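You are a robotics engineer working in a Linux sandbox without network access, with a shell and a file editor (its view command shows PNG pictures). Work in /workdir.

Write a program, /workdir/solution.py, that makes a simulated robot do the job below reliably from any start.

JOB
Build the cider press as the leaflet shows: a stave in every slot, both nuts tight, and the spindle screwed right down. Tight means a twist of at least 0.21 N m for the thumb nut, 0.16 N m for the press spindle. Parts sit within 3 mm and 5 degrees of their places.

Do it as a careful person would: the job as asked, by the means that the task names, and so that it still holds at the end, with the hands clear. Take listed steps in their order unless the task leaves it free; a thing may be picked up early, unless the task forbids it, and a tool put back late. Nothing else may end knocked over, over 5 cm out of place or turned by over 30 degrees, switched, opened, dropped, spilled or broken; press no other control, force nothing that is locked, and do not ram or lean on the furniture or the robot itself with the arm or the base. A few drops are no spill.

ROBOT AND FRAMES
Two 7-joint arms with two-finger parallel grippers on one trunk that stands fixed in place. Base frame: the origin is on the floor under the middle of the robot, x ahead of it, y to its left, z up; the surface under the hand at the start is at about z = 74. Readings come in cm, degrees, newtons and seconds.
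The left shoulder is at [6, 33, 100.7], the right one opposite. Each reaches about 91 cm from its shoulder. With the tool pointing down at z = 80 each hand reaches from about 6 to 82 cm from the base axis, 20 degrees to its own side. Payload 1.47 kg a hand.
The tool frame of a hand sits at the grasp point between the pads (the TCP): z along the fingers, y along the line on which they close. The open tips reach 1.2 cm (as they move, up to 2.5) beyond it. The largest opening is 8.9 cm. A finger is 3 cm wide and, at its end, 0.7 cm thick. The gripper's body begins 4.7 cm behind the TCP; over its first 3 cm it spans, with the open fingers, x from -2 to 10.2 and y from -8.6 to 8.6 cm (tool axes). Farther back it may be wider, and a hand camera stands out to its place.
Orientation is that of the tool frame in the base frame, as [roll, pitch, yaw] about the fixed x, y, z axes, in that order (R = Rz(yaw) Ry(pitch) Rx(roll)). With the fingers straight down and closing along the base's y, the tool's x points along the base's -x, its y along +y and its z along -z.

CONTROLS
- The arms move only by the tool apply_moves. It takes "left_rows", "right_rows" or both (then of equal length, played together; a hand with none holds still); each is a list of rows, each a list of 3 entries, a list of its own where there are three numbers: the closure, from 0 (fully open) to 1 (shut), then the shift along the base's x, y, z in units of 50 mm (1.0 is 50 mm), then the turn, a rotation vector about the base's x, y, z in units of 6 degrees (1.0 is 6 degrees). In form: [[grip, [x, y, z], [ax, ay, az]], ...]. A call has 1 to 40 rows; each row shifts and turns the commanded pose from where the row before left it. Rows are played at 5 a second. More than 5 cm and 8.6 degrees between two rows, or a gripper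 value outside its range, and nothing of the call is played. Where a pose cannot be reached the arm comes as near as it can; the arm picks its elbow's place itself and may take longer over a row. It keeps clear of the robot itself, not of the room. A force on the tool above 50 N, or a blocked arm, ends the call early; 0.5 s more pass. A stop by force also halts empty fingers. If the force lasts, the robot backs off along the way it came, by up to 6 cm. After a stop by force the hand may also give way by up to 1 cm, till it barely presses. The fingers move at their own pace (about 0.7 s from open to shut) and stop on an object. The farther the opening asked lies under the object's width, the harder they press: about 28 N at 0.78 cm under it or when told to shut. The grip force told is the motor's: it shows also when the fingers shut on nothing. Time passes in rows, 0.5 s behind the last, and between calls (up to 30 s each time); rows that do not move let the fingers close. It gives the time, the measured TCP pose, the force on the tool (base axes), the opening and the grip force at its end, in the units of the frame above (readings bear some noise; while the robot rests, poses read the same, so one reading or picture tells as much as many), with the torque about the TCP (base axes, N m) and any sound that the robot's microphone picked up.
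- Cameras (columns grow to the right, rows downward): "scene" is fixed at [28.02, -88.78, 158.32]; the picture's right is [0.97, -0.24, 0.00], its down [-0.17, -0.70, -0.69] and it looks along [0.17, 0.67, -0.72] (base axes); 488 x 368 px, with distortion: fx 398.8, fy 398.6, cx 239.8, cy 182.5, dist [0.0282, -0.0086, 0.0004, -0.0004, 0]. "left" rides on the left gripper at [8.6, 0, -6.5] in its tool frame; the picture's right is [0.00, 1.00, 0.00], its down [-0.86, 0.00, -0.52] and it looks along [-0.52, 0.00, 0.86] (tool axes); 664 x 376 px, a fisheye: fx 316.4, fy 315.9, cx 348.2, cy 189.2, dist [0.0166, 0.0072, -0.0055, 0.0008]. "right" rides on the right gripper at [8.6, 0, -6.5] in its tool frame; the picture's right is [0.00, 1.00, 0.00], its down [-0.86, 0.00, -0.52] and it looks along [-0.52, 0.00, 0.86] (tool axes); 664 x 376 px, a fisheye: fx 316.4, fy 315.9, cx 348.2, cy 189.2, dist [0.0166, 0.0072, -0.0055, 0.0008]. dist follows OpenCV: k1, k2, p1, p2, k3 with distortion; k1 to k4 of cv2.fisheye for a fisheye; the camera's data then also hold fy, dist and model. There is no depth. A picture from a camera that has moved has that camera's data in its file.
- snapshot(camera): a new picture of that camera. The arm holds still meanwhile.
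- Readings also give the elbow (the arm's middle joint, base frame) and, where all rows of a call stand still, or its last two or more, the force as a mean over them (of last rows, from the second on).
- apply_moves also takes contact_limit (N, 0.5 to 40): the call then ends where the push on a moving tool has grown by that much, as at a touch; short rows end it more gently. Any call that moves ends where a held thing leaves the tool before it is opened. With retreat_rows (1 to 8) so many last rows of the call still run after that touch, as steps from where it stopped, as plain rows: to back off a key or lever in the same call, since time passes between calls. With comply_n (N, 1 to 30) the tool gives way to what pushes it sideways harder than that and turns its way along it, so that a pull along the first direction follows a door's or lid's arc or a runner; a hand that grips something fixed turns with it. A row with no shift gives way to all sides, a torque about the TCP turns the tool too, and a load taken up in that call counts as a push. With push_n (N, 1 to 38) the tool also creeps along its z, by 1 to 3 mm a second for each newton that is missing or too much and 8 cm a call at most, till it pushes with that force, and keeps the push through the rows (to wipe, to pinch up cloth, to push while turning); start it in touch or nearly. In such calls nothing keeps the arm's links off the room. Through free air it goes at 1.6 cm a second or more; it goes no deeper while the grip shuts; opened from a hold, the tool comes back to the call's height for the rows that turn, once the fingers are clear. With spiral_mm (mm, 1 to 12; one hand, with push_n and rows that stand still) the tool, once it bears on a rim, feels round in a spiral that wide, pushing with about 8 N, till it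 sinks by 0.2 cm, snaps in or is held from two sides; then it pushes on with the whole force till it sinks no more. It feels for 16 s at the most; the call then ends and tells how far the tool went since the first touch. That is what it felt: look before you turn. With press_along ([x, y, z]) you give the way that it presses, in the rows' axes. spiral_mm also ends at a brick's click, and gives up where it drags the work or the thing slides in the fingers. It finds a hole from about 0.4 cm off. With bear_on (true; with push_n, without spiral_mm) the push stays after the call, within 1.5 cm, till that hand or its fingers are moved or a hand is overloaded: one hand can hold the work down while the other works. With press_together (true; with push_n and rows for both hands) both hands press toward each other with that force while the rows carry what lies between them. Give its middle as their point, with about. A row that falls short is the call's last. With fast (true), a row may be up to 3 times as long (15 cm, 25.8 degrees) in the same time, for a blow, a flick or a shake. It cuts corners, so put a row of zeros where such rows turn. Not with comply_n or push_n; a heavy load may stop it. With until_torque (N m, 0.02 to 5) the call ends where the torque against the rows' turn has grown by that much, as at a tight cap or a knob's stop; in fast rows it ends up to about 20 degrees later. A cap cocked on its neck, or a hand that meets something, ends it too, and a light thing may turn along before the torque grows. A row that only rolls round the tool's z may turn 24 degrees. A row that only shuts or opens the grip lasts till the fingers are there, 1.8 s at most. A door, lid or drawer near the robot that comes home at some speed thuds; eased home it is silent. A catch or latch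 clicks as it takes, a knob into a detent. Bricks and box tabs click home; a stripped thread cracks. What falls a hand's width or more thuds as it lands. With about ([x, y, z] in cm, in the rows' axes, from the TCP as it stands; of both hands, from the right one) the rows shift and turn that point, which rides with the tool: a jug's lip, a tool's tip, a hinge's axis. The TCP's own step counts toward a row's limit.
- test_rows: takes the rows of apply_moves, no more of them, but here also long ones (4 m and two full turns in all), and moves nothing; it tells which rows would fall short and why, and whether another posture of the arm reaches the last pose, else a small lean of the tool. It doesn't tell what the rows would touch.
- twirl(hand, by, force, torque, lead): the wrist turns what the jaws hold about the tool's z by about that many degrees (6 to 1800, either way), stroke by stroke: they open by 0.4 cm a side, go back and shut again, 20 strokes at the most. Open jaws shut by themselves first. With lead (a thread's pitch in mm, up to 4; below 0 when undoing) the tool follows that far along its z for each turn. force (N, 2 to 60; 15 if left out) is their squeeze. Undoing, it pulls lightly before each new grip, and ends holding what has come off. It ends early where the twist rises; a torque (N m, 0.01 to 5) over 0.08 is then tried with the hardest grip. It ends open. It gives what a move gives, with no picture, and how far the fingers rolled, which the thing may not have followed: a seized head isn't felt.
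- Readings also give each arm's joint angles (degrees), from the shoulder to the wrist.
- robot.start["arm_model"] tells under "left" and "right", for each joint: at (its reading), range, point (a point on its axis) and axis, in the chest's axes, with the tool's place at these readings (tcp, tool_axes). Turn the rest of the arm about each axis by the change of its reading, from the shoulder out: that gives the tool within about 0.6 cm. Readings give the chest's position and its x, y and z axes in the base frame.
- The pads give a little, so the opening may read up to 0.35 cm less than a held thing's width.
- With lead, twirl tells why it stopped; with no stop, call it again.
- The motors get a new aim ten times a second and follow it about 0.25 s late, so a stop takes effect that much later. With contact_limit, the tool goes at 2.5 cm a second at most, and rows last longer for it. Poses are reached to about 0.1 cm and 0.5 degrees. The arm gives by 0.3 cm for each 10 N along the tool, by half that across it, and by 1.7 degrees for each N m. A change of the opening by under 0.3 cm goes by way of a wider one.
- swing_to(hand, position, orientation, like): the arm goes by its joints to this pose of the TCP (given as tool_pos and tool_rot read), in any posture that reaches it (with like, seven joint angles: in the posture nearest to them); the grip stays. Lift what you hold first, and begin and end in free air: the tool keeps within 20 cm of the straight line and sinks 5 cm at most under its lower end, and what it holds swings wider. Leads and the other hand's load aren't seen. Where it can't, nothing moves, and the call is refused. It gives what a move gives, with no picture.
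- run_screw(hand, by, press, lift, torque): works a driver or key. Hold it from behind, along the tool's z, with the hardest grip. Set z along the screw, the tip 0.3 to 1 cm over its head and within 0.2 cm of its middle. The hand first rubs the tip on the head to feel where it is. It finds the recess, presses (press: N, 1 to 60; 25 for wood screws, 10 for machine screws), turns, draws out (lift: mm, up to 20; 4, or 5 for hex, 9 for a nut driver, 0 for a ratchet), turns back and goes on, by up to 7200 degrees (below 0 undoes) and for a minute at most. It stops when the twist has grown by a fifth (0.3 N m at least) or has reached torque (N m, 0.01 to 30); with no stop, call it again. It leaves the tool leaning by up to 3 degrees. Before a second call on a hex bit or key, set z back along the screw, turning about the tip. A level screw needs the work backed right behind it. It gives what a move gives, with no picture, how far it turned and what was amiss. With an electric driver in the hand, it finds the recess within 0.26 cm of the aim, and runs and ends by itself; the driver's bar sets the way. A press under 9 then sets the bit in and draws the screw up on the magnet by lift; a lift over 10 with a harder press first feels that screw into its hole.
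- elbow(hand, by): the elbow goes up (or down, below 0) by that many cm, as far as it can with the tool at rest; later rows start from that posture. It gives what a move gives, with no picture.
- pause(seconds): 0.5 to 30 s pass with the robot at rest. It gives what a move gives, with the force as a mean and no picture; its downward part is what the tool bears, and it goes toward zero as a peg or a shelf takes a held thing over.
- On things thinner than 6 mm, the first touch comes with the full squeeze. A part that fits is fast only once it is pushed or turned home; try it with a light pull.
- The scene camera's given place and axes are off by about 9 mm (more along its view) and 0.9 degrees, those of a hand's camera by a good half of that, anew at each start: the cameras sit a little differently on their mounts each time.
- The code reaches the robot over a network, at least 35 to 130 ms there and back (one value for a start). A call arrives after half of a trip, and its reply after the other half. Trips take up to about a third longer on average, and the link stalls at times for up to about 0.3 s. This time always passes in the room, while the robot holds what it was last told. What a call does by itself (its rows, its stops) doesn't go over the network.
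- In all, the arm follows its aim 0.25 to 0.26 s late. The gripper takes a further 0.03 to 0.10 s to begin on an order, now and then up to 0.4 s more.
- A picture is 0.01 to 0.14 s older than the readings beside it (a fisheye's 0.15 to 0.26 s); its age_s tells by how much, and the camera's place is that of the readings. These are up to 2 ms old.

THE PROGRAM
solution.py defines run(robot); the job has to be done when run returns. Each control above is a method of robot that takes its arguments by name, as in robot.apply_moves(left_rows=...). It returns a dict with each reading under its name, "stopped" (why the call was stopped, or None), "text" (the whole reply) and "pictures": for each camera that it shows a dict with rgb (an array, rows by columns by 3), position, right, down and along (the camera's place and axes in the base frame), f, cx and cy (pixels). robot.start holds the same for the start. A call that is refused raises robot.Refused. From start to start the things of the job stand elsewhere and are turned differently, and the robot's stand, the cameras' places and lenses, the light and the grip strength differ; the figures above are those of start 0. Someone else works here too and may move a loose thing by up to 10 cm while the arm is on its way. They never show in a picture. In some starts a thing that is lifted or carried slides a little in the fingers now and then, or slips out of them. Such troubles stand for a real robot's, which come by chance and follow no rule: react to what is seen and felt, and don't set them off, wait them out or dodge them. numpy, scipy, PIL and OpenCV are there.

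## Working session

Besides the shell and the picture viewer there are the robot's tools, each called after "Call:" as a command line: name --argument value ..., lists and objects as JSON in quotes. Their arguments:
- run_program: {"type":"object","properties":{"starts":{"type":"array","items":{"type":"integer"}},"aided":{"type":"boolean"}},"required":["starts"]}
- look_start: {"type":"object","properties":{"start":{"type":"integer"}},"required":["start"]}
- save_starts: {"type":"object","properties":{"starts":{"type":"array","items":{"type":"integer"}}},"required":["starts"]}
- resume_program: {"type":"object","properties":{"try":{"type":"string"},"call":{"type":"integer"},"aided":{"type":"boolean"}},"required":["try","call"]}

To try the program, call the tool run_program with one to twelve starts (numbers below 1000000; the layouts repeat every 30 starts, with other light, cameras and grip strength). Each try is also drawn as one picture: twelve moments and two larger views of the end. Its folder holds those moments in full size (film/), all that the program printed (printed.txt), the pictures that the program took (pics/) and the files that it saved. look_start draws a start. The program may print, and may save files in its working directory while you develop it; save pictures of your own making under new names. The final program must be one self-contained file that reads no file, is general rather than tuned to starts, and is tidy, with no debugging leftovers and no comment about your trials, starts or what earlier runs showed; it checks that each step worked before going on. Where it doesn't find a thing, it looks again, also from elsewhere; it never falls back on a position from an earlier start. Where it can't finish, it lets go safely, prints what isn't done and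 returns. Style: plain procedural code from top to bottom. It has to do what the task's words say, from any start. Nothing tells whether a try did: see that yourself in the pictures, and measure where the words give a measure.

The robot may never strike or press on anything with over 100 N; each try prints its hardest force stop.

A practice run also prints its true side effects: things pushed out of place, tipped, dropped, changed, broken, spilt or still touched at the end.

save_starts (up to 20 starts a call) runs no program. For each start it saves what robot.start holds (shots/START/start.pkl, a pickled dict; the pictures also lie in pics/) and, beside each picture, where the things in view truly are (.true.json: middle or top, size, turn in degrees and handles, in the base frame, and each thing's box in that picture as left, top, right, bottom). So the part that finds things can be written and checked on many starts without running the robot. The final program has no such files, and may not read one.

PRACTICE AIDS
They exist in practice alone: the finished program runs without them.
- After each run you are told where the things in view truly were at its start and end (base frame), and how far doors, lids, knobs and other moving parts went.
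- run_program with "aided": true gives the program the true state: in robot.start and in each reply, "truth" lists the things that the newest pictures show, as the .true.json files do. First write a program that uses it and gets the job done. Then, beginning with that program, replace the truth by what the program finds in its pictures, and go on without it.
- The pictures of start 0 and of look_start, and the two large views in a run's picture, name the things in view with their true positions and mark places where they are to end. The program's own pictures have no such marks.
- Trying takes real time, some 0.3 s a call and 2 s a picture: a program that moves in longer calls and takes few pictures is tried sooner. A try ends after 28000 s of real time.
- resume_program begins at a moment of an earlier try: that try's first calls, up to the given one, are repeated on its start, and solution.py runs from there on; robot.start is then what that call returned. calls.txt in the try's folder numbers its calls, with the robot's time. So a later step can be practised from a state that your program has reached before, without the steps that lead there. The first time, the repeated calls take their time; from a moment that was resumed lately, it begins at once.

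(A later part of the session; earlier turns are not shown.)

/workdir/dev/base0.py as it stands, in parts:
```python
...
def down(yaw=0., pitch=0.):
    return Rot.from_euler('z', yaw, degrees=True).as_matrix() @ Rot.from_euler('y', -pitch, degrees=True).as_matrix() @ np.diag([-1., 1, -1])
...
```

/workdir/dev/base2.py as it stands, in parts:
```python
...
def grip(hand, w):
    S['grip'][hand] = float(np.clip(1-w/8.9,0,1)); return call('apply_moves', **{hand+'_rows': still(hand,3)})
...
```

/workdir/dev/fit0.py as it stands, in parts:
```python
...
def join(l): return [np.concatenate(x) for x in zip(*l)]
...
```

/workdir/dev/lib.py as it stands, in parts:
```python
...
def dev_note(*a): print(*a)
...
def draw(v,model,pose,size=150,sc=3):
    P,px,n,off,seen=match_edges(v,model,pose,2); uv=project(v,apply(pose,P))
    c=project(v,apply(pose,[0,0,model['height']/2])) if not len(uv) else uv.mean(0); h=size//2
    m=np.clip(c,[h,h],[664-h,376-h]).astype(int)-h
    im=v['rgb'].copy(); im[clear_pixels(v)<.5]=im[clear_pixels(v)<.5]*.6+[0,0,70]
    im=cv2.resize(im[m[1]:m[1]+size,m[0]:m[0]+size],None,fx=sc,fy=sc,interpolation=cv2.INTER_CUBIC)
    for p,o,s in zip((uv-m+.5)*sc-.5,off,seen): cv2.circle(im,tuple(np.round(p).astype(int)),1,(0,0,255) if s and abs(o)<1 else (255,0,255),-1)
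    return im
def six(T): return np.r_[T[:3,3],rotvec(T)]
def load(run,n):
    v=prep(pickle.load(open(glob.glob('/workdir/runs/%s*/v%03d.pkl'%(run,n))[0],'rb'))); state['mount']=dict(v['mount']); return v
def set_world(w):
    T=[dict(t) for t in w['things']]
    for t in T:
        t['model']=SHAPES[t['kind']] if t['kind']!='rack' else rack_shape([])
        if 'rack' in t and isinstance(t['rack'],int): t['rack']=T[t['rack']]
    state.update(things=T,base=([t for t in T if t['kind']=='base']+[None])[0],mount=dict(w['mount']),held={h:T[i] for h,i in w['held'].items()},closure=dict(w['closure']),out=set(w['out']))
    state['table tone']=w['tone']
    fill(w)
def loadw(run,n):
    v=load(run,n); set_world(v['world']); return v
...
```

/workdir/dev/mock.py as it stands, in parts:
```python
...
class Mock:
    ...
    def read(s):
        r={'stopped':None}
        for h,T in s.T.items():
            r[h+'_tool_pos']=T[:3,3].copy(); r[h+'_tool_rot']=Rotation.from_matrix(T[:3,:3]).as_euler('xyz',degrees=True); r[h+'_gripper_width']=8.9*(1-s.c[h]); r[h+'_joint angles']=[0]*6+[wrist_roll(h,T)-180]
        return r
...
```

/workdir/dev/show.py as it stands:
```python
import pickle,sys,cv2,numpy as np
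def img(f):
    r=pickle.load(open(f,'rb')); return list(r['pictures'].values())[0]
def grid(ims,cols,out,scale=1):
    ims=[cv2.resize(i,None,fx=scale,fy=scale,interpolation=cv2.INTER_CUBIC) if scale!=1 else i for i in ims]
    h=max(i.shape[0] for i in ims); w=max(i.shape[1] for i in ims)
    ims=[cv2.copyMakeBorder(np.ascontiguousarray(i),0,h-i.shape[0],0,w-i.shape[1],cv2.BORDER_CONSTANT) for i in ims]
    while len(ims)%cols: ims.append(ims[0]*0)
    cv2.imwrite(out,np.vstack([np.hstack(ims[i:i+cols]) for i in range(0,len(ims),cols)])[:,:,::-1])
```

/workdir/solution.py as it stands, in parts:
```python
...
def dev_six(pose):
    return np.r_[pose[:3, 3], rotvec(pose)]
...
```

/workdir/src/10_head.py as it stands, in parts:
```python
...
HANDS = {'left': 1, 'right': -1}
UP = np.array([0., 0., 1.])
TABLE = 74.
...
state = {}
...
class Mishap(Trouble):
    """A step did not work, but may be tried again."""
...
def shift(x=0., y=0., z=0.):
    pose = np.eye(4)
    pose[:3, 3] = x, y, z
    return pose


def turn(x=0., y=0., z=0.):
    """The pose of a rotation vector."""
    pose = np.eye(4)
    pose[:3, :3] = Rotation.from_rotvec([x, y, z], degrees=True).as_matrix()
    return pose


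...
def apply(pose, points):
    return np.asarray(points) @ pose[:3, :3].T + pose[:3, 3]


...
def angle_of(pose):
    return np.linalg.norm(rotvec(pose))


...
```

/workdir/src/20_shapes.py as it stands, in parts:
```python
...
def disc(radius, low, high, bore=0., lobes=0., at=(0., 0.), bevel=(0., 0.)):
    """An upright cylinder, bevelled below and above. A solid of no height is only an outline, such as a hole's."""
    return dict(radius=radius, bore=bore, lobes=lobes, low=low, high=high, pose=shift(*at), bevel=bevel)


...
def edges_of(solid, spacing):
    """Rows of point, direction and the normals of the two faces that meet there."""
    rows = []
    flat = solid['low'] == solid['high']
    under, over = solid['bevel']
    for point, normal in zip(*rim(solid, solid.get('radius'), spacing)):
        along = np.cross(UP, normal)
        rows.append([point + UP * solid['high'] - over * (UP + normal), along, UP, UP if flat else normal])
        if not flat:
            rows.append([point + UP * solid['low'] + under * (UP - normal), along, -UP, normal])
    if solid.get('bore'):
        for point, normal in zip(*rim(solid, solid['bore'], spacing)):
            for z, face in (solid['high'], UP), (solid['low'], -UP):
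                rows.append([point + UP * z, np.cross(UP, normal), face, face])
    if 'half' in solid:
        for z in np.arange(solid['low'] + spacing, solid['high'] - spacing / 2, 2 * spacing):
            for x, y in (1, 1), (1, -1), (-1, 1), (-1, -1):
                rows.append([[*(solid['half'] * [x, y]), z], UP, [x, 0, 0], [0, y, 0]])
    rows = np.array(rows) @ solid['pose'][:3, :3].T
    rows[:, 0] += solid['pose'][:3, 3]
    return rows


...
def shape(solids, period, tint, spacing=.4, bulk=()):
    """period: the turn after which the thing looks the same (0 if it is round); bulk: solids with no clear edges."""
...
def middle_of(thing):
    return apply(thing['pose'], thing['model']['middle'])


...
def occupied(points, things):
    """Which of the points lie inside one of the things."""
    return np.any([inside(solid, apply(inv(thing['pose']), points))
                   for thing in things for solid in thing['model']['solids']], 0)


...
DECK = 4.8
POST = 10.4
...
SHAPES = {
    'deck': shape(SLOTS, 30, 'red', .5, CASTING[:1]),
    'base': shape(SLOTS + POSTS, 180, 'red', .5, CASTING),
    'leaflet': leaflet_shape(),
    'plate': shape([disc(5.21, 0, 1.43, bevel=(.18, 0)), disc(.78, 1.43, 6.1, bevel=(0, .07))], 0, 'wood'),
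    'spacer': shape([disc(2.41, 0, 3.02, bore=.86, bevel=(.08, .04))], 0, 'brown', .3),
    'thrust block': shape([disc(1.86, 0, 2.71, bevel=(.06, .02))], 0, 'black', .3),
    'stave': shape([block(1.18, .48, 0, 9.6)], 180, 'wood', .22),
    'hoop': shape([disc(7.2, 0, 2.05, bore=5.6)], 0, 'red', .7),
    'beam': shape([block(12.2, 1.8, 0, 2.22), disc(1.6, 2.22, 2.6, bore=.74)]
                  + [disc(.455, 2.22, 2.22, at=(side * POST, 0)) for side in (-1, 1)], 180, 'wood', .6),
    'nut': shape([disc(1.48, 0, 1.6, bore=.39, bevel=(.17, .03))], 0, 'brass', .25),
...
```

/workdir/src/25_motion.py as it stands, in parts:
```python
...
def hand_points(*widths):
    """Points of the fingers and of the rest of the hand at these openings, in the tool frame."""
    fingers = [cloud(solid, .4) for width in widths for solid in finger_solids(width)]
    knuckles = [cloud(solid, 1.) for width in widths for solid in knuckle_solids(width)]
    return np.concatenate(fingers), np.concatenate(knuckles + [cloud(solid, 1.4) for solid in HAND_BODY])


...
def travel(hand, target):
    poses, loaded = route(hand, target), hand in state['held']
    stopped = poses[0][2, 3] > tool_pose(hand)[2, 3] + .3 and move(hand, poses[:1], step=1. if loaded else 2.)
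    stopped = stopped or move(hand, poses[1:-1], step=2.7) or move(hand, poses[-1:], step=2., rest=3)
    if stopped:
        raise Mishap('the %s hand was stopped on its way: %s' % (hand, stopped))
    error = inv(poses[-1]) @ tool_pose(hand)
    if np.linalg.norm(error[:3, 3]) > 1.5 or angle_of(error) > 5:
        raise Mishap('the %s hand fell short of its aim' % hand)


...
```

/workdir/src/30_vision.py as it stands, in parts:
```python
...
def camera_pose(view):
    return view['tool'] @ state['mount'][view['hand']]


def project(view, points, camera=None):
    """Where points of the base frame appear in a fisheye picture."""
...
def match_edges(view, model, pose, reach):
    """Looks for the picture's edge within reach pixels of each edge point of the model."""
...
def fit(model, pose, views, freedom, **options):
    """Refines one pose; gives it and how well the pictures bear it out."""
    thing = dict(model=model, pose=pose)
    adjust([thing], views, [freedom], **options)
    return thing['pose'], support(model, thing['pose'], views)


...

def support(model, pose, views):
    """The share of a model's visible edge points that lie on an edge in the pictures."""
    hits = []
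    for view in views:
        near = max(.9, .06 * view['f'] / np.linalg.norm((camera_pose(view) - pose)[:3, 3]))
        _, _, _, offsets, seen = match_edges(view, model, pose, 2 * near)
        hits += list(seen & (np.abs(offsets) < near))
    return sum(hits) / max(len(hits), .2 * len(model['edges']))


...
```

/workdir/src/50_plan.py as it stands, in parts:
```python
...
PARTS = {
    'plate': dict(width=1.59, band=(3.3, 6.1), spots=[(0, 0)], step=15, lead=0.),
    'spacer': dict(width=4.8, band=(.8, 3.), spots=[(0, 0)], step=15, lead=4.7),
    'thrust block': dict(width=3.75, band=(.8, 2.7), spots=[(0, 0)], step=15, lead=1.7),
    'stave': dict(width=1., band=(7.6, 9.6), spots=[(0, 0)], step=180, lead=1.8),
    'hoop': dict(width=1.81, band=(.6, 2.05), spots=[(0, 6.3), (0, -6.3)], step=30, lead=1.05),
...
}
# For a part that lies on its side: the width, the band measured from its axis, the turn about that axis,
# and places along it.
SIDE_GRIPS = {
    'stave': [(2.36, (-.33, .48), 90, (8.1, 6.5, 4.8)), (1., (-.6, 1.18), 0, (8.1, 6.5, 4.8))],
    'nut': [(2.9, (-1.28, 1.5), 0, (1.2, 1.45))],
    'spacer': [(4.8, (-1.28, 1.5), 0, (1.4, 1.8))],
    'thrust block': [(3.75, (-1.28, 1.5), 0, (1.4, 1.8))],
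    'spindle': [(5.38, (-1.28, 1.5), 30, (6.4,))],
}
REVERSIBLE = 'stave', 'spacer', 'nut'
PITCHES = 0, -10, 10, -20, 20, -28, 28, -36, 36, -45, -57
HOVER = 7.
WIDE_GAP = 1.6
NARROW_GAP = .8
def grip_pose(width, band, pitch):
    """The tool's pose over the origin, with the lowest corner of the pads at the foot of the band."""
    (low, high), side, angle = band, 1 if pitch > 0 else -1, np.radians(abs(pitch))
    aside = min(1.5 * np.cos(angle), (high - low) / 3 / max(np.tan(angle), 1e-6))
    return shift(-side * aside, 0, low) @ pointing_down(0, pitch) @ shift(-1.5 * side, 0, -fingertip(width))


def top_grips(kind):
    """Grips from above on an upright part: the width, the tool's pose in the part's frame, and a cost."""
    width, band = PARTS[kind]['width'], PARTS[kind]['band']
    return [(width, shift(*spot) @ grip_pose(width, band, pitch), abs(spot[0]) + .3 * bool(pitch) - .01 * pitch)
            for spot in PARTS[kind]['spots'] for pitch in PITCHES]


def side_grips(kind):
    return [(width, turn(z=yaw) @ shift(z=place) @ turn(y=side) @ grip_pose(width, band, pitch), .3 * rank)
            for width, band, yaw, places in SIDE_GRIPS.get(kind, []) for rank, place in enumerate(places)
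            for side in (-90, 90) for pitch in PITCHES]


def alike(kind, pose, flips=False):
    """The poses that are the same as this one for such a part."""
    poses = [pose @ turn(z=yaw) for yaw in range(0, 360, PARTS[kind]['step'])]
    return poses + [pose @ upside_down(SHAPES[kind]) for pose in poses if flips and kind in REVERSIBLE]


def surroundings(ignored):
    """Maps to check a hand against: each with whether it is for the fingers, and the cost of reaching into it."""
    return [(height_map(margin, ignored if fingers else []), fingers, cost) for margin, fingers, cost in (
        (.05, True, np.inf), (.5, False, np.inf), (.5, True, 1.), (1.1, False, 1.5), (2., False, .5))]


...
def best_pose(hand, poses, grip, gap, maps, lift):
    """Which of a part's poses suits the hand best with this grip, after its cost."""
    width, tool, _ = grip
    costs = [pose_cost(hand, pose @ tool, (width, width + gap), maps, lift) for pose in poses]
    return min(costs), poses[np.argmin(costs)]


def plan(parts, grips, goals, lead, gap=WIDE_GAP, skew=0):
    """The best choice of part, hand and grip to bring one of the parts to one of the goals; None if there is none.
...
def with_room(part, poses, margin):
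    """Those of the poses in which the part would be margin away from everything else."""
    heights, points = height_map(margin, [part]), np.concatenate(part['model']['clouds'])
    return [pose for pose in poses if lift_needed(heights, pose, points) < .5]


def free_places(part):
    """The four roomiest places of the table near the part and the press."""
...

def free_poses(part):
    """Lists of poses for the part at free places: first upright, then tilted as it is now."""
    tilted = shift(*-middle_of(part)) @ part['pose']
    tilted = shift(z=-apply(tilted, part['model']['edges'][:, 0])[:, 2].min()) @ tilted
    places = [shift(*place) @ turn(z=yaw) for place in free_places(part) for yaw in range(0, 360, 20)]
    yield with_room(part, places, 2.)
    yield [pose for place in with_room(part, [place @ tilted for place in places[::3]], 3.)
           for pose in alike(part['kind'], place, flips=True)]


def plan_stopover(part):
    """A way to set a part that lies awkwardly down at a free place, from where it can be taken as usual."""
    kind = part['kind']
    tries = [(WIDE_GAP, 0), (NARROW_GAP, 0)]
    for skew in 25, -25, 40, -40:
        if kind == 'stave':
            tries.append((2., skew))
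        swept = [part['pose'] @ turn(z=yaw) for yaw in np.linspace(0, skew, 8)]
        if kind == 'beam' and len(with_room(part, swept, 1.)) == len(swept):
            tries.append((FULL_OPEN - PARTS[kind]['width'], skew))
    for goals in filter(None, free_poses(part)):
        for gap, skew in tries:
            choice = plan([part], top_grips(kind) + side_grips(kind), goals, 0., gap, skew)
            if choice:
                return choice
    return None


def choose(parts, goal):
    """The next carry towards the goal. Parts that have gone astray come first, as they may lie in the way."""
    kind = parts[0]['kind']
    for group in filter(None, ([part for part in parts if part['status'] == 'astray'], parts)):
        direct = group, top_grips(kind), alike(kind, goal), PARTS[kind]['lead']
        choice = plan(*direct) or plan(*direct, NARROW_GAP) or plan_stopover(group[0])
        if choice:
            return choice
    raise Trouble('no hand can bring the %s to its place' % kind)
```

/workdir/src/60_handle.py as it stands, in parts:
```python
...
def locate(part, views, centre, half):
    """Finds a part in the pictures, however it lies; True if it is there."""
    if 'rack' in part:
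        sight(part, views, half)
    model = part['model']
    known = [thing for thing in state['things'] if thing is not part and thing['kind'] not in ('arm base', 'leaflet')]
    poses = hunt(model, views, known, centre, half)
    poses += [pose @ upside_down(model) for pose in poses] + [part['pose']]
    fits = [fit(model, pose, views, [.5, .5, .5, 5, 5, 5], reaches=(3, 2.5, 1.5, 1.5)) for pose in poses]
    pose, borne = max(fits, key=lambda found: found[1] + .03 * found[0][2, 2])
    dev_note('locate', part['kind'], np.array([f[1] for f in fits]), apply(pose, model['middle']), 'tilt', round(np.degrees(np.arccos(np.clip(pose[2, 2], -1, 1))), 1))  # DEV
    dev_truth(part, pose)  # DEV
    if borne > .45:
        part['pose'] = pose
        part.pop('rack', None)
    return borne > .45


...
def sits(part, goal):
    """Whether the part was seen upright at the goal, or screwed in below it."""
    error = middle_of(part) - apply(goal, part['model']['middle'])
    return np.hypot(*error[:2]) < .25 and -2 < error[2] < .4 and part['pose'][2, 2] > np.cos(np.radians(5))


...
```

```bash
cd /workdir && for r in runs/021_start* runs/018_start*; do echo $r $(for f in solution.py v001.pkl v015.pkl v060.pkl log.txt; do [ -f $r/$f ] && date -r $r/$f +%T; done); done
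```

```text
runs/021_start0 19:06:24 19:06:45 19:09:17 19:20:00 19:45:34
runs/021_start1 19:06:25 19:06:46 19:09:18 19:20:08 19:44:35
runs/021_start2 19:06:24 19:06:44 19:09:18 19:19:40 19:44:26
runs/018_start10 18:18:15 18:18:38 18:22:50 18:23:26
runs/018_start11 18:17:18 18:17:41 18:21:56 18:22:27
runs/018_start19 18:17:21 18:17:43 18:21:54 18:22:28
runs/018_start2 18:18:13 18:18:36 18:22:46 18:23:22
runs/018_start20 18:18:13 18:18:35 18:22:49 18:23:25
runs/018_start22 18:17:21 18:17:43 18:22:08 18:22:40
runs/018_start28 18:17:20 18:17:44 18:22:09 18:22:41
runs/018_start8 18:18:13 18:18:36 18:22:54 18:23:29
```

```bash
cd /workdir && grep -n "picture\|sight thrust\|sight nut\|check nut\|check thrust" runs/024_start101/log.txt | grep -B1 "sight thrust\|sight nut\|check nut\|check thrust" | cut -c1-100; cat > dev/t2.py <<'E'
exec(open('/workdir/dev/lib.py').read())
ims=[]
def crop(v,p,r):
    c=project(v,np.array(p,float)); h=int(r*v['f']/np.linalg.norm(camera_pose(v)[:3,3]-p)); m=np.clip(c,[h,h],[664-h,376-h]).astype(int)-h
    return cv2.resize((255*(v['rgb'][m[1]:m[1]+2*h,m[0]:m[0]+2*h]/255.)**.6).astype(np.uint8),(280,280),interpolation=cv2.INTER_CUBIC)
for n in range(9,106):
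    v=loadw('024',n)
    for t in state['things']:
        if t['kind'] in ('thrust block','nut'):
            p=middle_of(t); d=np.linalg.norm(camera_pose(v)[:3,3]-p); c=project(v,p)
            if d<(22 if t['kind']!='nut' else 22) and 30<c[0]<630 and 30<c[1]<350 and (n<30 and t['kind']!='nut' or t['kind']=='nut' and n in (74,75,76,77,78,87,88,89)): ims.append(crop(v,p,3 if t['kind']!='nut' else 2.3)); print(n,t['kind'],round(d))
grid(ims[:15],5,'view/a.png')
E
python3 dev/t2.py
```

```text
104:[113 234s] picture 25
107:[113 234s] sight thrust block 0.04 [ 42.32 -34.65  74.     0.     0.    -0.5 ]
108:[116 240s] picture 26
112:[116 240s] sight thrust block 0.04 [ 42.36 -34.64  74.     0.     0.    -0.5 ]
118:[127 262s] picture 27
119:[127 262s] check thrust block 0.82 [-0.05  0.18  0.    0.    0.    0.  ]
--
363:[463 916s] picture 75
366:[463 916s] sight nut 0.04 [49.53 52.8  74.    0.    0.   -0.5 ]
367:[466 921s] picture 76
370:[466 921s] sight nut 0.12 [49.41 52.76 74.    0.    0.   -0.5 ]
376:[477 941s] picture 77
377:[477 941s] check nut 0.71 [0.   0.02 0.   0.   0.   0.  ]
--
402:[521 1156s] picture 86
405:[521 1156s] sight nut 0.08 [78.91 46.97 74.    0.    0.   -0.5 ]
406:[524 1161s] picture 87
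409:[524 1161s] sight nut 0.06 [78.97 46.97 74.    0.    0.   -0.5 ]
415:[537 1183s] picture 88
416:[537 1183s] check nut 0.64 [-0.02  0.01  0.    0.    0.   -0.  ]
25 thrust block 18
26 thrust block 13
27 thrust block 15
75 nut 18
76 nut 12
77 nut 15
78 nut 15
87 nut 13
88 nut 15
89 nut 15
```

View /workdir/view/a.png

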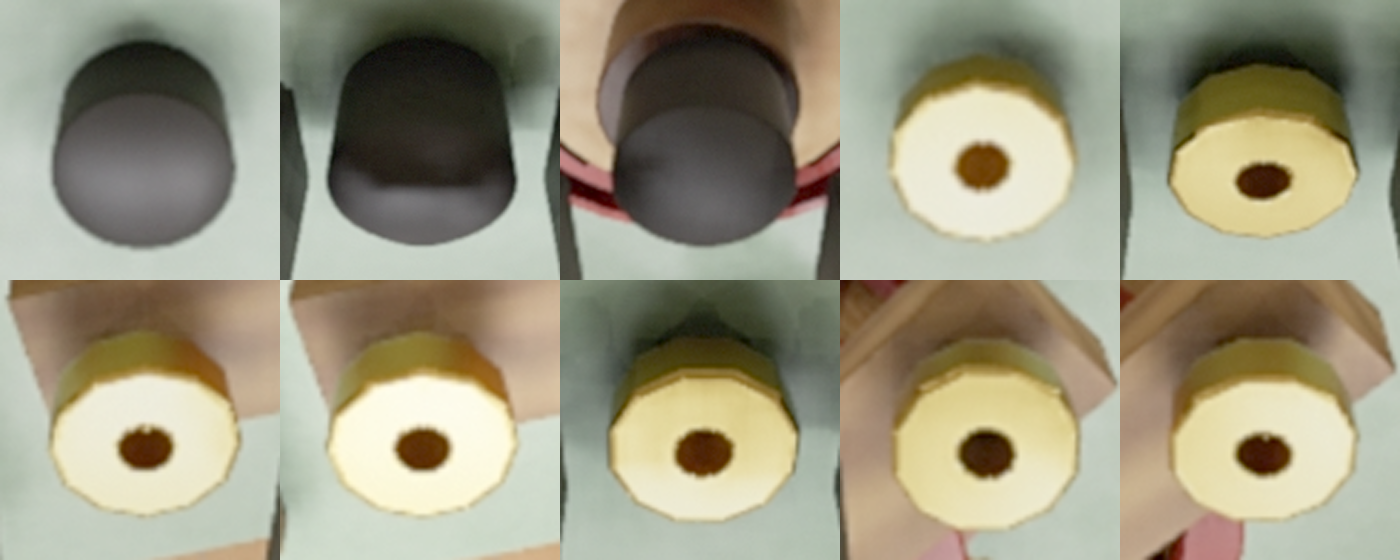

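```bash
cd /workdir && grep -n -B6 -A3 "fell short\|no clear way" runs/023_start1/log.txt | grep -v "picture\|candidate" | cut -c1-200; python3 - <<'E'
import re
def sub(f,a,b):
    s=open(f).read(); assert s.count(a)==1,(f,a,s.count(a)); open(f,'w').write(s.replace(a,b))
f='src/20_shapes.py'
sub(f,"""        rows.append([point + UP * solid['high'] - over * (UP + normal), along, UP, UP if flat else normal])
""","""        rows.append([point + UP * solid['high'] - over * (UP + normal), along, face, face if flat else normal])
""")
sub(f,"""    under, over = solid['bevel']
""","""    face = -UP if flat and solid['low'] == 0 else UP
    under, over = solid['bevel']
""")
sub(f,"""            for z, face in (solid['high'], UP), (solid['low'], -UP):
                rows.append([point + UP * z, np.cross(UP, normal), face, face])""","""            for z, end in (solid['high'], UP), (solid['low'], -UP):
                rows.append([point + UP * z, np.cross(UP, normal), end, end])""")
sub(f,"shape([disc(1.86, 0, 2.71, bevel=(.06, .02))], 0, 'black', .3)","shape([disc(1.86, 0, 2.71, bevel=(.06, .02)), disc(.9, 0, 0)], 0, 'black', .3)")
sub(f,"""disc(1.6, 2.22, 2.6, bore=.74)]
                  + [disc(.455, 2.22, 2.22, at=(side * POST, 0)) for side in (-1, 1)], 180, 'wood', .6),""","""disc(1.6, 2.22, 2.6, bore=.74), disc(.74, 0, 0)]
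                  + [disc(.455, z, z, at=(x, 0)) for x in (-POST, POST) for z in (0, 2.22)], 180, 'wood', .6),""")
f='src/30_vision.py'
sub(f,'''def support(model, pose, views):
    """The share of a model's visible edge points that lie on an edge in the pictures."""
    hits = []
    for view in views:
        near = max(.9, .06 * view['f'] / np.linalg.norm((camera_pose(view) - pose)[:3, 3]))
        _, _, _, offsets, seen = match_edges(view, model, pose, 2 * near)
        hits += list(seen & (np.abs(offsets) < near))
    return sum(hits) / max(len(hits), .2 * len(model['edges']))
''','''def edge_hits(model, pose, views):
    """For each visible edge point of the model, whether it lies on an edge in the picture."""
    hits = []
    for view in views:
        near = max(.9, .06 * view['f'] / np.linalg.norm((camera_pose(view) - pose)[:3, 3]))
        _, _, _, offsets, seen = match_edges(view, model, pose, 2 * near)
        hits += list(seen & (np.abs(offsets) < near))
    return np.array(hits)


def support(model, pose, views):
    hits = edge_hits(model, pose, views)
    return hits.sum() / max(len(hits), .2 * len(model['edges']))
''')
f='src/60_handle.py'
sub(f,"""    pose, borne = max(fits, key=lambda found: found[1] + .03 * found[0][2, 2])
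""","""    pose, borne = max(fits, key=lambda found: (edge_hits(model, found[0], views) - .45).sum() * (30 + found[0][2, 2]))
    dev_note('   evidence', [(round((edge_hits(model, f[0], views) - .45).sum()), round(f[0][2, 2], 1)) for f in fits])  # DEV
""")
f='src/50_plan.py'
sub(f,"""# For a part that lies on its side: the width, the band measured from its axis, the turn about that axis,
# and places along it.
SIDE_GRIPS = {
    'stave': [(2.36, (-.33, .48), 90, (8.1, 6.5, 4.8)), (1., (-.6, 1.18), 0, (8.1, 6.5, 4.8))],
    'nut': [(2.9, (-1.28, 1.5), 0, (1.2, 1.45))],
    'spacer': [(4.8, (-1.28, 1.5), 0, (1.4, 1.8))],
    'thrust block': [(3.75, (-1.28, 1.5), 0, (1.4, 1.8))],
    'spindle': [(5.38, (-1.28, 1.5), 30, (6.4,))],
}""","""# For a part that has tipped over: by how much, the width, the turn about its axis, places on that axis,
# and the band of heights over such a place.
TIPPED_GRIPS = {
    'stave': [(90, 2.36, 90, (8.1, 6.5, 4.8), (-.33, .48)), (90, 1., 0, (8.1, 6.5, 4.8), (-.6, 1.18))],
    'nut': [(90, 2.9, 0, (1.2, 1.45), (-1.28, 1.5))],
    'spacer': [(90, 4.8, 0, (1.4, 1.8), (-1.28, 1.5))],
    'thrust block': [(90, 3.75, 0, (1.4, 1.8), (-1.28, 1.5)), (180, 3.75, 0, (2.7,), (.5, 2.7))],
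    'spindle': [(90, 5.38, 30, (6.4,), (-1.28, 1.5)), (180, 5.38, 30, (7.7,), (.2, 1.4))],
}""")
sub(f,"""def side_grips(kind):
    return [(width, turn(z=yaw) @ shift(z=place) @ turn(y=side) @ grip_pose(width, band, pitch), .3 * rank)
            for width, band, yaw, places in SIDE_GRIPS.get(kind, []) for rank, place in enumerate(places)
            for side in (-90, 90) for pitch in PITCHES]
""","""def all_grips(kind):
    return top_grips(kind) + [
        (width, turn(z=yaw) @ shift(z=place) @ turn(y=side) @ grip_pose(width, band, pitch), .3 * rank)
        for tipped, width, yaw, places, band in TIPPED_GRIPS.get(kind, []) for rank, place in enumerate(places)
        for side in {tipped, 360 - tipped} for pitch in PITCHES]
""")
sub(f,"top_grips(kind) + side_grips(kind), goals","all_grips(kind), goals")
sub(f,'''first upright, then tilted as it is now."""
    tilted = shift(*-middle_of(part)) @ part['pose']
''','''upright, then tilted as it is, or on its side if upside down."""
    tilted = shift(*-middle_of(part)) @ part['pose']
    if part['pose'][2, 2] < -.5 and part['kind'] not in REVERSIBLE:
        tilted = turn(y=90) @ shift(*-part['model']['middle'])
''')
sub(f,"""    for group in filter(None, ([part for part in parts if part['status'] == 'astray'], parts)):
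        direct = group, top_grips(kind), alike(kind, goal), PARTS[kind]['lead']
        choice = plan(*direct) or plan(*direct, NARROW_GAP) or plan_stopover(group[0])
        if choice:""","""    grips = all_grips(kind) if kind == 'spindle' else top_grips(kind)
    for group in filter(None, ([part for part in parts if part['status'] == 'astray'], parts)):
        direct = group, grips, alike(kind, goal), PARTS[kind]['lead']
        choice = plan(*direct) or plan(*direct, NARROW_GAP) or next(filter(None, map(plan_stopover, group)), None)
        if choice:""")
E
time python3 dev/hunt_test.py 022 023 2>&1 | grep -v "hunt scores\|candidate" | cut -c1-230
```

```text
491-[774 1989s] hunt scores [0.5  0.49 0.49 0.49 0.47]
492-[774 1989s] locate stave [0.74 0.74 0.74 0.74 0.74 0.72 0.73 0.72 0.73 0.72 0.14] [58.77 13.24 78.9 ] tilt 86.5
493-[774 1989s]    truth stave [58.8, 13.2, 79.0] off [ 0.03 -0.04  0.1 ] tilt 88
494-[774 1989s] PLAN stave left 11.2 2.36 1.6 lead 0.0 leans [28, 62] [ 52.  16.  74.   0.   0. 120.]
495:[775 1999s] MISHAP there is no clear way for the left hand
--
536-[855 2166s]    ease 0 [0.05 0.12 0.01] [ 0.21 -0.02 -0.02]
537-[856 2170s] stopped 
538-[856 2170s] slide -0.04 [0.6, -1.3, 0.7] [-0.04, -0.05, 0.02]
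540-[859 2174s] check stave 0.53 [ 0.02 -0.02  0.    0.    0.    0.15]
541-[859 2174s] PLAN stave left 1.5 1.0 1.6 lead 1.8 leans [0, 0] [  61.51   -0.21   77.     -0.     -0.   -149.93]
542:[862 2180s] MISHAP the left hand fell short of its aim
   evidence [(123, 0.3), (126, 0.3), (121, 0.3), (127, 0.3), (122, 0.3), (30, -0.3), (34, -0.3), (25, -0.3), (26, -0.3), (25, -0.3), (-44, 1.0)]
locate spindle [0.67 0.68 0.67 0.68 0.67 0.5  0.5  0.49 0.49 0.49 0.15] [61.52 -9.83 76.56] tilt 70.8
True 12.4s
    no hand can bring the spindle to its place 3.3s
   evidence [(106, 1.0), (102, 1.0), (105, 1.0), (106, 1.0), (104, 1.0), (32, -1.0), (36, -1.0), (32, -1.0), (33, -1.0), (35, -1.0), (-9, 1.0)]
locate nut [0.83 0.82 0.83 0.83 0.82 0.55 0.56 0.55 0.55 0.55 0.29] [54.84 22.49 74.74] tilt 1.4
True 11.6s
   PLAN left 2.4 2.9 1.6 0.6 [1, 0] [ 58.49  15.38  92.     0.     0.   165.07] 1.0s
   evidence [(111, 0.3), (98, 0.4), (81, -0.4), (90, -0.4), (95, -0.4), (114, -0.3), (85, -0.4), (84, 0.4), (91, 0.4), (102, 0.4), (-74, 1.0)]
locate stave [0.67 0.65 0.61 0.63 0.64 0.68 0.62 0.62 0.63 0.65 0.17] [64.84 -5.84 75.96] tilt 108.5
True 12.1s
   PLAN right 2.2 2.36 1.6 0.0 [6, 6] [ 73.25  -6.81  77.6  104.56 -37.82 -34.63] 3.5s
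   evidence [(156, 0.0), (152, 0.0), (154, 0.0), (154, 0.0), (156, 0.0), (143, -0.0), (140, -0.0), (142, -0.0), (139, -0.0), (143, -0.0), (-126, 1.0)]
locate spacer [0.83 0.82 0.83 0.83 0.83 0.83 0.82 0.83 0.82 0.83 0.17] [70.93 -8.9  76.17] tilt 89.0
True 11.0s
   PLAN right 7.0 4.8 1.6 4.7 [33, 57] [  58.51    4.98   80.2    -0.     -0.   -179.93] 0.3s
   evidence [(95, 1.0), (96, 1.0), (98, 1.0), (92, 1.0), (93, 1.0), (58, -1.0), (56, -1.0), (56, -1.0), (64, -1.0), (63, -1.0), (-49, 1.0)]
locate thrust block [0.79 0.79 0.8  0.77 0.78 0.6  0.59 0.59 0.61 0.61 0.25] [ 58.25 -18.12  75.26] tilt 1.5
True 11.7s
   PLAN right 3.9 3.75 1.6 1.7 [9, 10] [ 58.51   4.98  83.2    0.     0.   150.07] 0.9s
   evidence [(177, 0.0), (176, 0.0), (176, 0.0), (175, 0.0), (172, -0.0), (174, -0.0), (175, -0.0), (176, -0.0), (175, -0.0), (175, 0.0), (-120, 1.0)]
locate stave [0.84 0.83 0.83 0.83 0.83 0.83 0.83 0.83 0.83 0.83 0.08] [62.47  0.37 79.27] tilt 89.9
True 11.9s
   PLAN left 7.8 2.36 1.6 0.0 [57, 33] [ 58.  22.  74.   0.   0. 140.] 1.3s
   evidence [(229, 1.0), (228, 1.0), (229, 1.0), (229, 1.0), (228, 1.0), (303, -1.0), (302, -1.0), (303, -1.0), (302, -1.0), (302, -1.0), (-256, 1.0)]
locate beam [0.75 0.75 0.75 0.75 0.75 0.91 0.9  0.91 0.9  0.9  0.12] [58.16 31.78 75.46] tilt 179.3
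True 13.1s
    no hand can bring the beam to its place 2.5s
   evidence [(-80, 1.0)]
locate plate [0.2] [ 53.44 -12.5   92.95] tilt 1.1
False 11.3s
   evidence [(266, 1.0), (269, -1.0), (272, 1.0), (273, -1.0), (266, -1.0), (269, -1.0), (267, 1.0), (274, -1.0), (272, 1.0), (265, 1.0), (-178, 1.0)]
locate hoop [0.88 0.89 0.89 0.89 0.88 0.89 0.88 0.9  0.89 0.88 0.12] [66.95 25.27 76.16] tilt 10.4
True 12.4s
   PLAN left 1.1 1.81 1.6 1.05 [10, 0] [ 58.51   4.98  85.55   0.     0.   150.07] 0.9s
   evidence [(273, 0.9), (271, 0.9), (272, 0.9), (274, 0.9), (273, 0.9), (54, -0.9), (49, -0.9), (62, -0.9), (49, -0.9), (51, -0.9), (-136, 1.0)]
locate plate [0.95 0.95 0.95 0.95 0.95 0.55 0.54 0.57 0.54 0.55 0.16] [50.29 -5.06 76.86] tilt 26.4
True 13.2s
   PLAN right 1.5 1.59 1.6 0.0 [17, 10] [ 58.51   4.98  78.8    0.     0.   165.07] 1.2s
   evidence [(140, -0.0), (140, -0.0), (141, -0.0), (137, -0.0), (138, -0.0), (148, 0.0), (148, 0.0), (151, 0.0), (146, 0.0), (148, 0.0), (-114, 1.0)]
locate spacer [0.9  0.9  0.9  0.89 0.9  0.92 0.92 0.92 0.91 0.92 0.17] [ 78.33 -11.67  76.15] tilt 89.1
True 10.4s
   PLAN right 10.4 4.8 0.8 4.7 [37, 57] [  58.51    4.98   80.2    -0.     -0.   -179.93] 0.5s
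   evidence [(-14, -0.0), (-1, 0.2), (9, -0.0), (10, -0.3), (7, -0.2), (-19, 0.0), (-2, -0.2), (13, 0.1), (-3, 0.3), (-9, 0.1), (124, 0.0)]
locate spacer [0.4  0.45 0.48 0.48 0.47 0.38 0.44 0.49 0.44 0.42 0.79] [ 78.3  -11.64  76.18] tilt 89.6
True 11.4s
    no hand can bring the spacer to its place 5.4s
   evidence [(153, 0.8), (152, 0.8), (152, 0.8), (154, 0.8), (154, 0.8), (170, -0.8), (167, -0.8), (171, -0.8), (172, -0.8), (169, -0.8), (-105, 1.0)]
locate thrust block [0.94 0.93 0.93 0.93 0.94 0.87 0.86 0.87 0.87 0.86 0.05] [ 70.72 -20.26  76.09] tilt 142.8
True 11.8s
   PLAN right 2.3 3.75 1.6 0.0 [20, 33] [ 48.68 -35.17  75.84 -90.73  52.38  90.73] 3.6s
   evidence [(128, -1.0), (128, -1.0), (128, -1.0), (110, 1.0), (127, -1.0), (108, 1.0), (111, 1.0), (108, 1.0), (125, -1.0), (104, 1.0), (108, 1.0)]
locate thrust block [0.79 0.79 0.79 0.85 0.78 0.84 0.85 0.84 0.78 0.82 0.84] [ 70.03 -11.91  75.86] tilt 179.9
True 11.8s
   PLAN right 4.9 3.75 1.6 0.0 [33, 57] [ 47.32 -35.17  75.84 -90.73 -52.38 -90.73] 5.1s
   evidence [(129, 1.0), (130, 1.0), (129, 1.0), (130, 1.0), (132, 1.0), (142, -1.0), (148, -1.0), (145, -1.0), (137, -1.0), (141, -1.0), (129, 1.0)]
locate thrust block [0.9  0.9  0.9  0.9  0.91 0.81 0.82 0.82 0.8  0.81 0.9 ] [ 48.05 -33.99  75.89] tilt 179.7
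True 10.7s
   PLAN right 4.4 3.75 1.6 0.0 [54, 36] [ 48.68 -35.17  75.84 -90.73  52.38  90.73] 6.0s
   evidence [(123, 1.0)]
locate thrust block [0.88] [ 48.09 -34.03  75.83] tilt 0.6
True 8.3s
   PLAN right 1.2 3.75 1.6 1.7 [9, 10] [ 58.51   4.98  83.2    0.     0.   150.07] 0.8s
   evidence [(126, 1.0)]
locate thrust block [0.89] [ 48.03 -33.95  75.84] tilt 0.5
True 9.7s
   PLAN right 1.4 3.75 1.6 1.7 [10, 10] [  58.51    4.98   83.2    -0.     -0.   -149.93] 1.2s
   evidence [(125, 1.0)]
locate thrust block [0.89] [ 47.96 -33.95  75.82] tilt 0.5
True 7.7s
   PLAN right 2.2 3.75 1.6 1.7 [20, 20] [  58.51    4.98   83.2    -0.     -0.   -179.93] 0.6s
   evidence [(112, 1.0)]
locate thrust block [0.85] [ 69.95 -11.96  75.8 ] tilt 1.1
True 7.0s
   PLAN right 0.4 3.75 1.6 1.7 [1, 0] [  58.51    4.98   83.2    -0.     -0.   -149.93] 0.7s
   evidence [(111, 1.0), (112, 1.0), (113, 1.0), (106, -1.0), (106, -1.0), (106, -1.0), (107, -1.0), (106, -1.0), (112, 1.0), (112, 1.0), (-109, 1.0)]
locate stave [0.71 0.71 0.71 0.69 0.69 0.69 0.7  0.69 0.71 0.71 0.2 ] [51.82 -6.18 78.69] tilt 0.7
True 7.8s
   PLAN right 1.5 1.0 1.6 0.0 [11, 10] [  62.  -16.   74.   -0.   -0. -160.] 0.8s
   evidence [(123, -0.1), (124, -0.1), (123, -0.1), (122, -0.1), (123, -0.1), (129, 0.1), (129, 0.1), (130, 0.1), (130, 0.1), (129, 0.1), (-145, 1.0)]
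locate stave [0.73 0.73 0.73 0.73 0.73 0.74 0.74 0.74 0.74 0.74 0.14] [58.77 13.24 78.9 ] tilt 86.6
True 7.5s
   PLAN left 11.2 2.36 1.6 0.0 [28, 62] [ 52.  16.  74.   0.   0. 120.] 0.6s
   evidence [(133, 0.0)]
locate stave [0.76] [58.79 13.2  78.94] tilt 88.3
True 7.7s
   PLAN left 8.3 2.36 1.6 0.0 [60, 33] [ 58.  22.  74.   0.   0. 120.] 0.8s
   evidence [(121, -1.0), (114, -1.0), (118, -1.0), (119, -1.0), (116, -1.0), (117, 1.0), (117, 1.0), (119, 1.0), (118, 1.0), (118, 1.0), (-170, 1.0)]
locate stave [0.7  0.69 0.7  0.7  0.69 0.69 0.69 0.7  0.7  0.7  0.1 ] [51.11 18.77 78.74] tilt 0.4
True 9.2s
   PLAN left 1.3 1.0 1.6 0.0 [0, 0] [ 70.  16.  74.   0.   0. 160.] 0.9s
Traceback (most recent call last):
  File "/workdir/dev/hunt_test.py", line 15, in <module>
    ok=locate(part,V,d['centre'],20.) if not state['things'].extend(extra) else 0
       ~~~~~~^^^^^^^^^^^^^^^^^^^^^^^^
  File "/workdir/src/60_handle.py", line 27, in locate
    sight(part, views, half)
    ~~~~~^^^^^^^^^^^^^^^^^^^
  File "/workdir/src/60_handle.py", line 11, in sight
    pose = find(model, views, before[:2, 3], (half, half), own=[thing, *staves], expected=before)
  File "/workdir/src/40_survey.py", line 26, in find
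NameError: name 'dev_six' is not defined
real	4m47.831s
user	4m38.524s
sys	0m19.920s
```

```bash
cd /workdir && echo "def dev_six(T): return six(T)" >> dev/lib.py && cat > dev/t2.py <<'E'
exec(open('/workdir/dev/lib.py').read())
D=pickle.load(open('runs/023_start1/drops.pkl','rb'))
d=[d for d in D if d['kind']=='thrust block']
for k,p0 in ((1,[70.03,-11.91,75.86]),(2,[48.05,-33.99,75.89])):
    loadw('023',d[k]['views'][0]); V=[load('023',n) for n in d[k]['views']]
    m=SHAPES['thrust block']; pose=shift(*p0)@turn(x=180)@shift(*-m['middle'])
    for r in (.8,.85,.9,.95):
        mm=shape([disc(1.86, 0, 2.71, bevel=(.06, .02)), disc(r, 0, 0)], 0, 'black', .3)
        p,b=fit(mm,pose,V,[.5,.5,.5,5,5,5],reaches=(3,2.5,1.5,1.5)); print(r,round(b,2),apply(p,m['middle']),(edge_hits(mm,p,V)-.45).sum())
D=pickle.load(open(glob.glob('runs/022*/drops.pkl')[0],'rb')); d=D[0]
loadw('022',d['views'][0]); V=[load('022',n) for n in d['views']]; part=state['things'][d['index']]
locate(part,V,d['centre'],20.); print(six(part['pose']), part['pose'][:3,:3])
pickle.dump(part['pose'],open('/tmp/sp.pkl','wb'))
ims=[draw(v,part['model'],part['pose'],130,3) for v in V]; grid(ims,3,'view/a.png')
maps=surroundings([part]); b=state['base']['pose']
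for g in all_grips('spindle'):
    r=[best_pose(h,alike('spindle',part['pose']),g,WIDE_GAP,maps,HOVER)[0] for h in HANDS]
    e=[best_pose(h,alike('spindle',b@shift(z=14.25)),g,NARROW_GAP,maps,5.4)[0] for h in HANDS]
    if min(r)<np.inf: print(g[0],np.round(g[1][:3,2],2),r,e)
E
python3 dev/t2.py | cut -c1-200
```

```text
0.8 0.72 [ 70.02 -11.91  75.97] 100.5
0.85 0.76 [ 70.02 -11.91  75.91] 117.35
0.9 0.79 [ 70.03 -11.91  75.86] 130.09999999999997
0.95 0.75 [ 70.03 -11.91  75.94] 116.85
0.8 0.72 [ 48.06 -34.    75.99] 104.19999999999999
0.85 0.76 [ 48.05 -33.99  75.94] 120.5
0.9 0.79 [ 48.05 -33.99  75.89] 136.24999999999997
0.95 0.77 [ 48.06 -33.99  75.94] 128.0
hunt scores [0.31 0.3  0.3  0.3  0.29]
   evidence [(123, 0.3), (126, 0.3), (121, 0.3), (127, 0.3), (122, 0.3), (30, -0.3), (34, -0.3), (25, -0.3), (26, -0.3), (25, -0.3), (-44, 1.0)]
locate spindle [0.67 0.68 0.67 0.68 0.67 0.5  0.5  0.49 0.49 0.49 0.15] [61.52 -9.83 76.56] tilt 70.8
[  63.79  -16.07   74.25   16.5   -94.38 -132.69] [[-0.94  0.11 -0.32]
 [-0.34 -0.31  0.89]
 [ 0.    0.94  0.33]]
```

View /workdir/view/a.png

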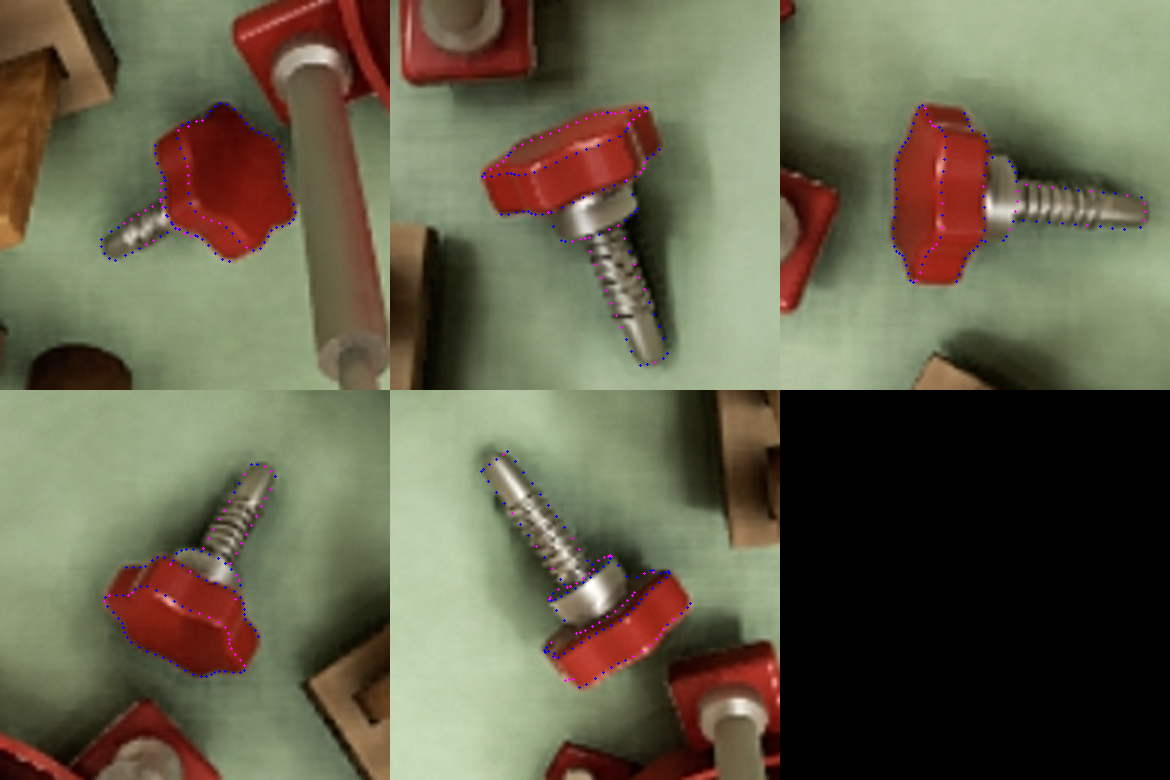

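```bash
cd /workdir && cat > dev/sub.py <<'E'
def sub(f,a,b):
    f='/workdir/src/'+f; s=open(f).read(); assert s.count(a)==1,(f,a,s.count(a)); open(f,'w').write(s.replace(a,b))
def between(f,a,b,new):
    f='/workdir/src/'+f; s=open(f).read(); assert s.count(a)==1,(f,a,s.count(a)); i=s.index(a); j=s.index(b,i); open(f,'w').write(s[:i]+new+s[j:])
E
python3 - <<'E'
exec(open('dev/sub.py').read())
f='50_plan.py'
between(f,"# For a part that has tipped over","REVERSIBLE =","""# For a part that has tipped over: the width, the grip's turns about the part's z, y and z again, places on the
# part's axis, and the band of heights over such a place.
TIPPED_GRIPS = {
    'spacer': [(4.8, (0, 90, 0), (1.4, 1.8), (-1.28, 1.5)), (3.02, (0, 90, 90), (1.51,), (-1.28, 1.5))],
    'thrust block': [(3.75, (0, 90, 0), (1.4, 1.8), (-1.28, 1.5)), (3.2, (0, 90, 90), (1.6,), (-1.1, 1.5)),
                     (3.75, (0, 180, 0), (2.7,), (.5, 2.7))],
    'stave': [(2.36, (90, 90, 0), (8.1, 6.5, 4.8), (-.33, .48)), (1., (0, 90, 0), (8.1, 6.5, 4.8), (-.6, 1.18))],
    'beam': [(2.6, (90, 90, 90), (1.3,), (-1., 1.6)), (3.6, (0, 180, 0), (2.2,), (.3, 2.2))],
    'nut': [(2.9, (0, 90, 0), (1.2, 1.45), (-1.28, 1.5)), (1.6, (0, 90, 90), (.8,), (-1., 1.5))],
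    'spindle': [(5.38, (30, 90, 0), (6.4,), (-1.28, 1.5)), (1.15, (30, 90, 0), (3.2, 2.), (-.5, 1.)),
                (5.38, (30, 180, 0), (7.7,), (.2, 1.4))],
}
""")
between(f,"def all_grips(kind):","def alike(","""@functools.lru_cache(None)
def all_grips(kind):
    \"\"\"Those too for a part that has tipped over, less any in which the hand would meet the part.\"\"\"
    grips = [(width, turn(z=yaw) @ shift(z=place) @ turn(y=side) @ turn(z=spin) @ grip_pose(width, band, pitch),
              .3 * rank) for width, (yaw, tip, spin), places, band in TIPPED_GRIPS.get(kind, [])
             for rank, place in enumerate(places) for side in {tip, 360 - tip} for pitch in PITCHES]
    part = [dict(model=SHAPES[kind], pose=np.eye(4))]
    return top_grips(kind) + [grip for grip in grips
                              if not occupied(apply(grip[1], np.concatenate(hand_points(grip[0] + .3))), part).any()]


""")
between(f,"def free_poses(part):","def plan_stopover(",'''def free_poses(part):
    """Lists of poses for the part at free places: first upright, then tilted as it is or half-way up from that."""
    tilted = shift(*-middle_of(part)) @ part['pose']
    if part['pose'][2, 2] < .2 and part['kind'] not in REVERSIBLE:
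        tilted = turn(y=90) @ shift(*-part['model']['middle'])
    tilted = shift(z=-apply(tilted, part['model']['edges'][:, 0])[:, 2].min()) @ tilted
    places = [shift(*place) @ turn(z=yaw) for place in free_places(part) for yaw in range(0, 360, 20)]
    if part['kind'] != 'spindle':
        yield with_room(part, places, 2.)
    yield [pose for place in with_room(part, [place @ tilted for place in places[::3]], 3.)
           for pose in alike(part['kind'], place, flips=True)]


''')
sub('25_motion.py',"""        raise Mishap('the %s hand fell short of its aim' % hand)""","""        dev_note('short', dev_six(poses[-1]), dev_six(error), state['now'][hand + '_joint angles'], state['now']['text'][:600])  # DEV
        raise Mishap('the %s hand fell short of its aim' % hand)""")
E
cat > dev/t3.py <<'E'
exec(open('/workdir/dev/lib.py').read())
set_world(pickle.load(open('runs/024_start101/world.pkl','rb'))); state['out']={'left'}
b=state['base']['pose']
G={'plate':shift(z=DECK),'spacer':shift(z=6.2),'thrust block':shift(z=9.2),'hoop':shift(z=11.55),'beam':turn(z=90)@shift(z=15),'nut':shift(0,POST,18),'spindle':shift(z=14.2),'stave':shift(6,0,3)@turn(z=90)}
rng=np.random.default_rng(int(sys.argv[1]))
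for kind,rots in (('beam',[turn(x=180),turn(x=90)]),('thrust block',[turn(x=180),turn(x=142),turn(x=90)]),('spindle',[turn(x=180),turn(x=-71)]),('nut',[turn(x=90)]),('spacer',[turn(x=90)])):
    print(kind,len(all_grips(kind)))
    part=[t for t in state['things'] if t['kind']==kind][0]; keep=part['pose']
    for R in rots*2:
        for k in range(500):
            p=turn(z=rng.uniform(0,360))@R@shift(*-part['model']['middle']); p=shift(rng.uniform(40,75),rng.uniform(-40,45),TABLE-apply(p,part['model']['edges'][:,0])[:,2].min())@p
            if with_room(part,[p],.7): break
        part.update(pose=p,status='astray'); out=[]; t0=time.time(); st=middle_of(part)
        for k in range(5):
            try: c=choose([part],b@G[kind])
            except Trouble as e: out.append('NONE'); break
            out.append('%s w%.1f %s->tilt%d'%(c['hand'][0],c['width'],[round(np.degrees(np.arccos(np.clip(-(p@c['tool'])[2,2],-1,1)))) for p in (part['pose']@c['turned'],c['goal'])],np.degrees(np.arccos(np.clip(c['goal'][2,2],-1,1)))))
            part['pose']=c['goal']
            if sits(part,b@G[kind]): out.append('IN'); break
        print('  ',st,round(angle_of(R)),' | '.join(out),'%.0fs'%(time.time()-t0))
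    part.update(pose=keep,status='standing')
E
/usr/bin/time -v python3 dev/t3.py 0 2>&1 | grep -v "^\s[A-Z]\|^$" ; 
```

```text
bash: line 203: /usr/bin/time: No such file or directory
```

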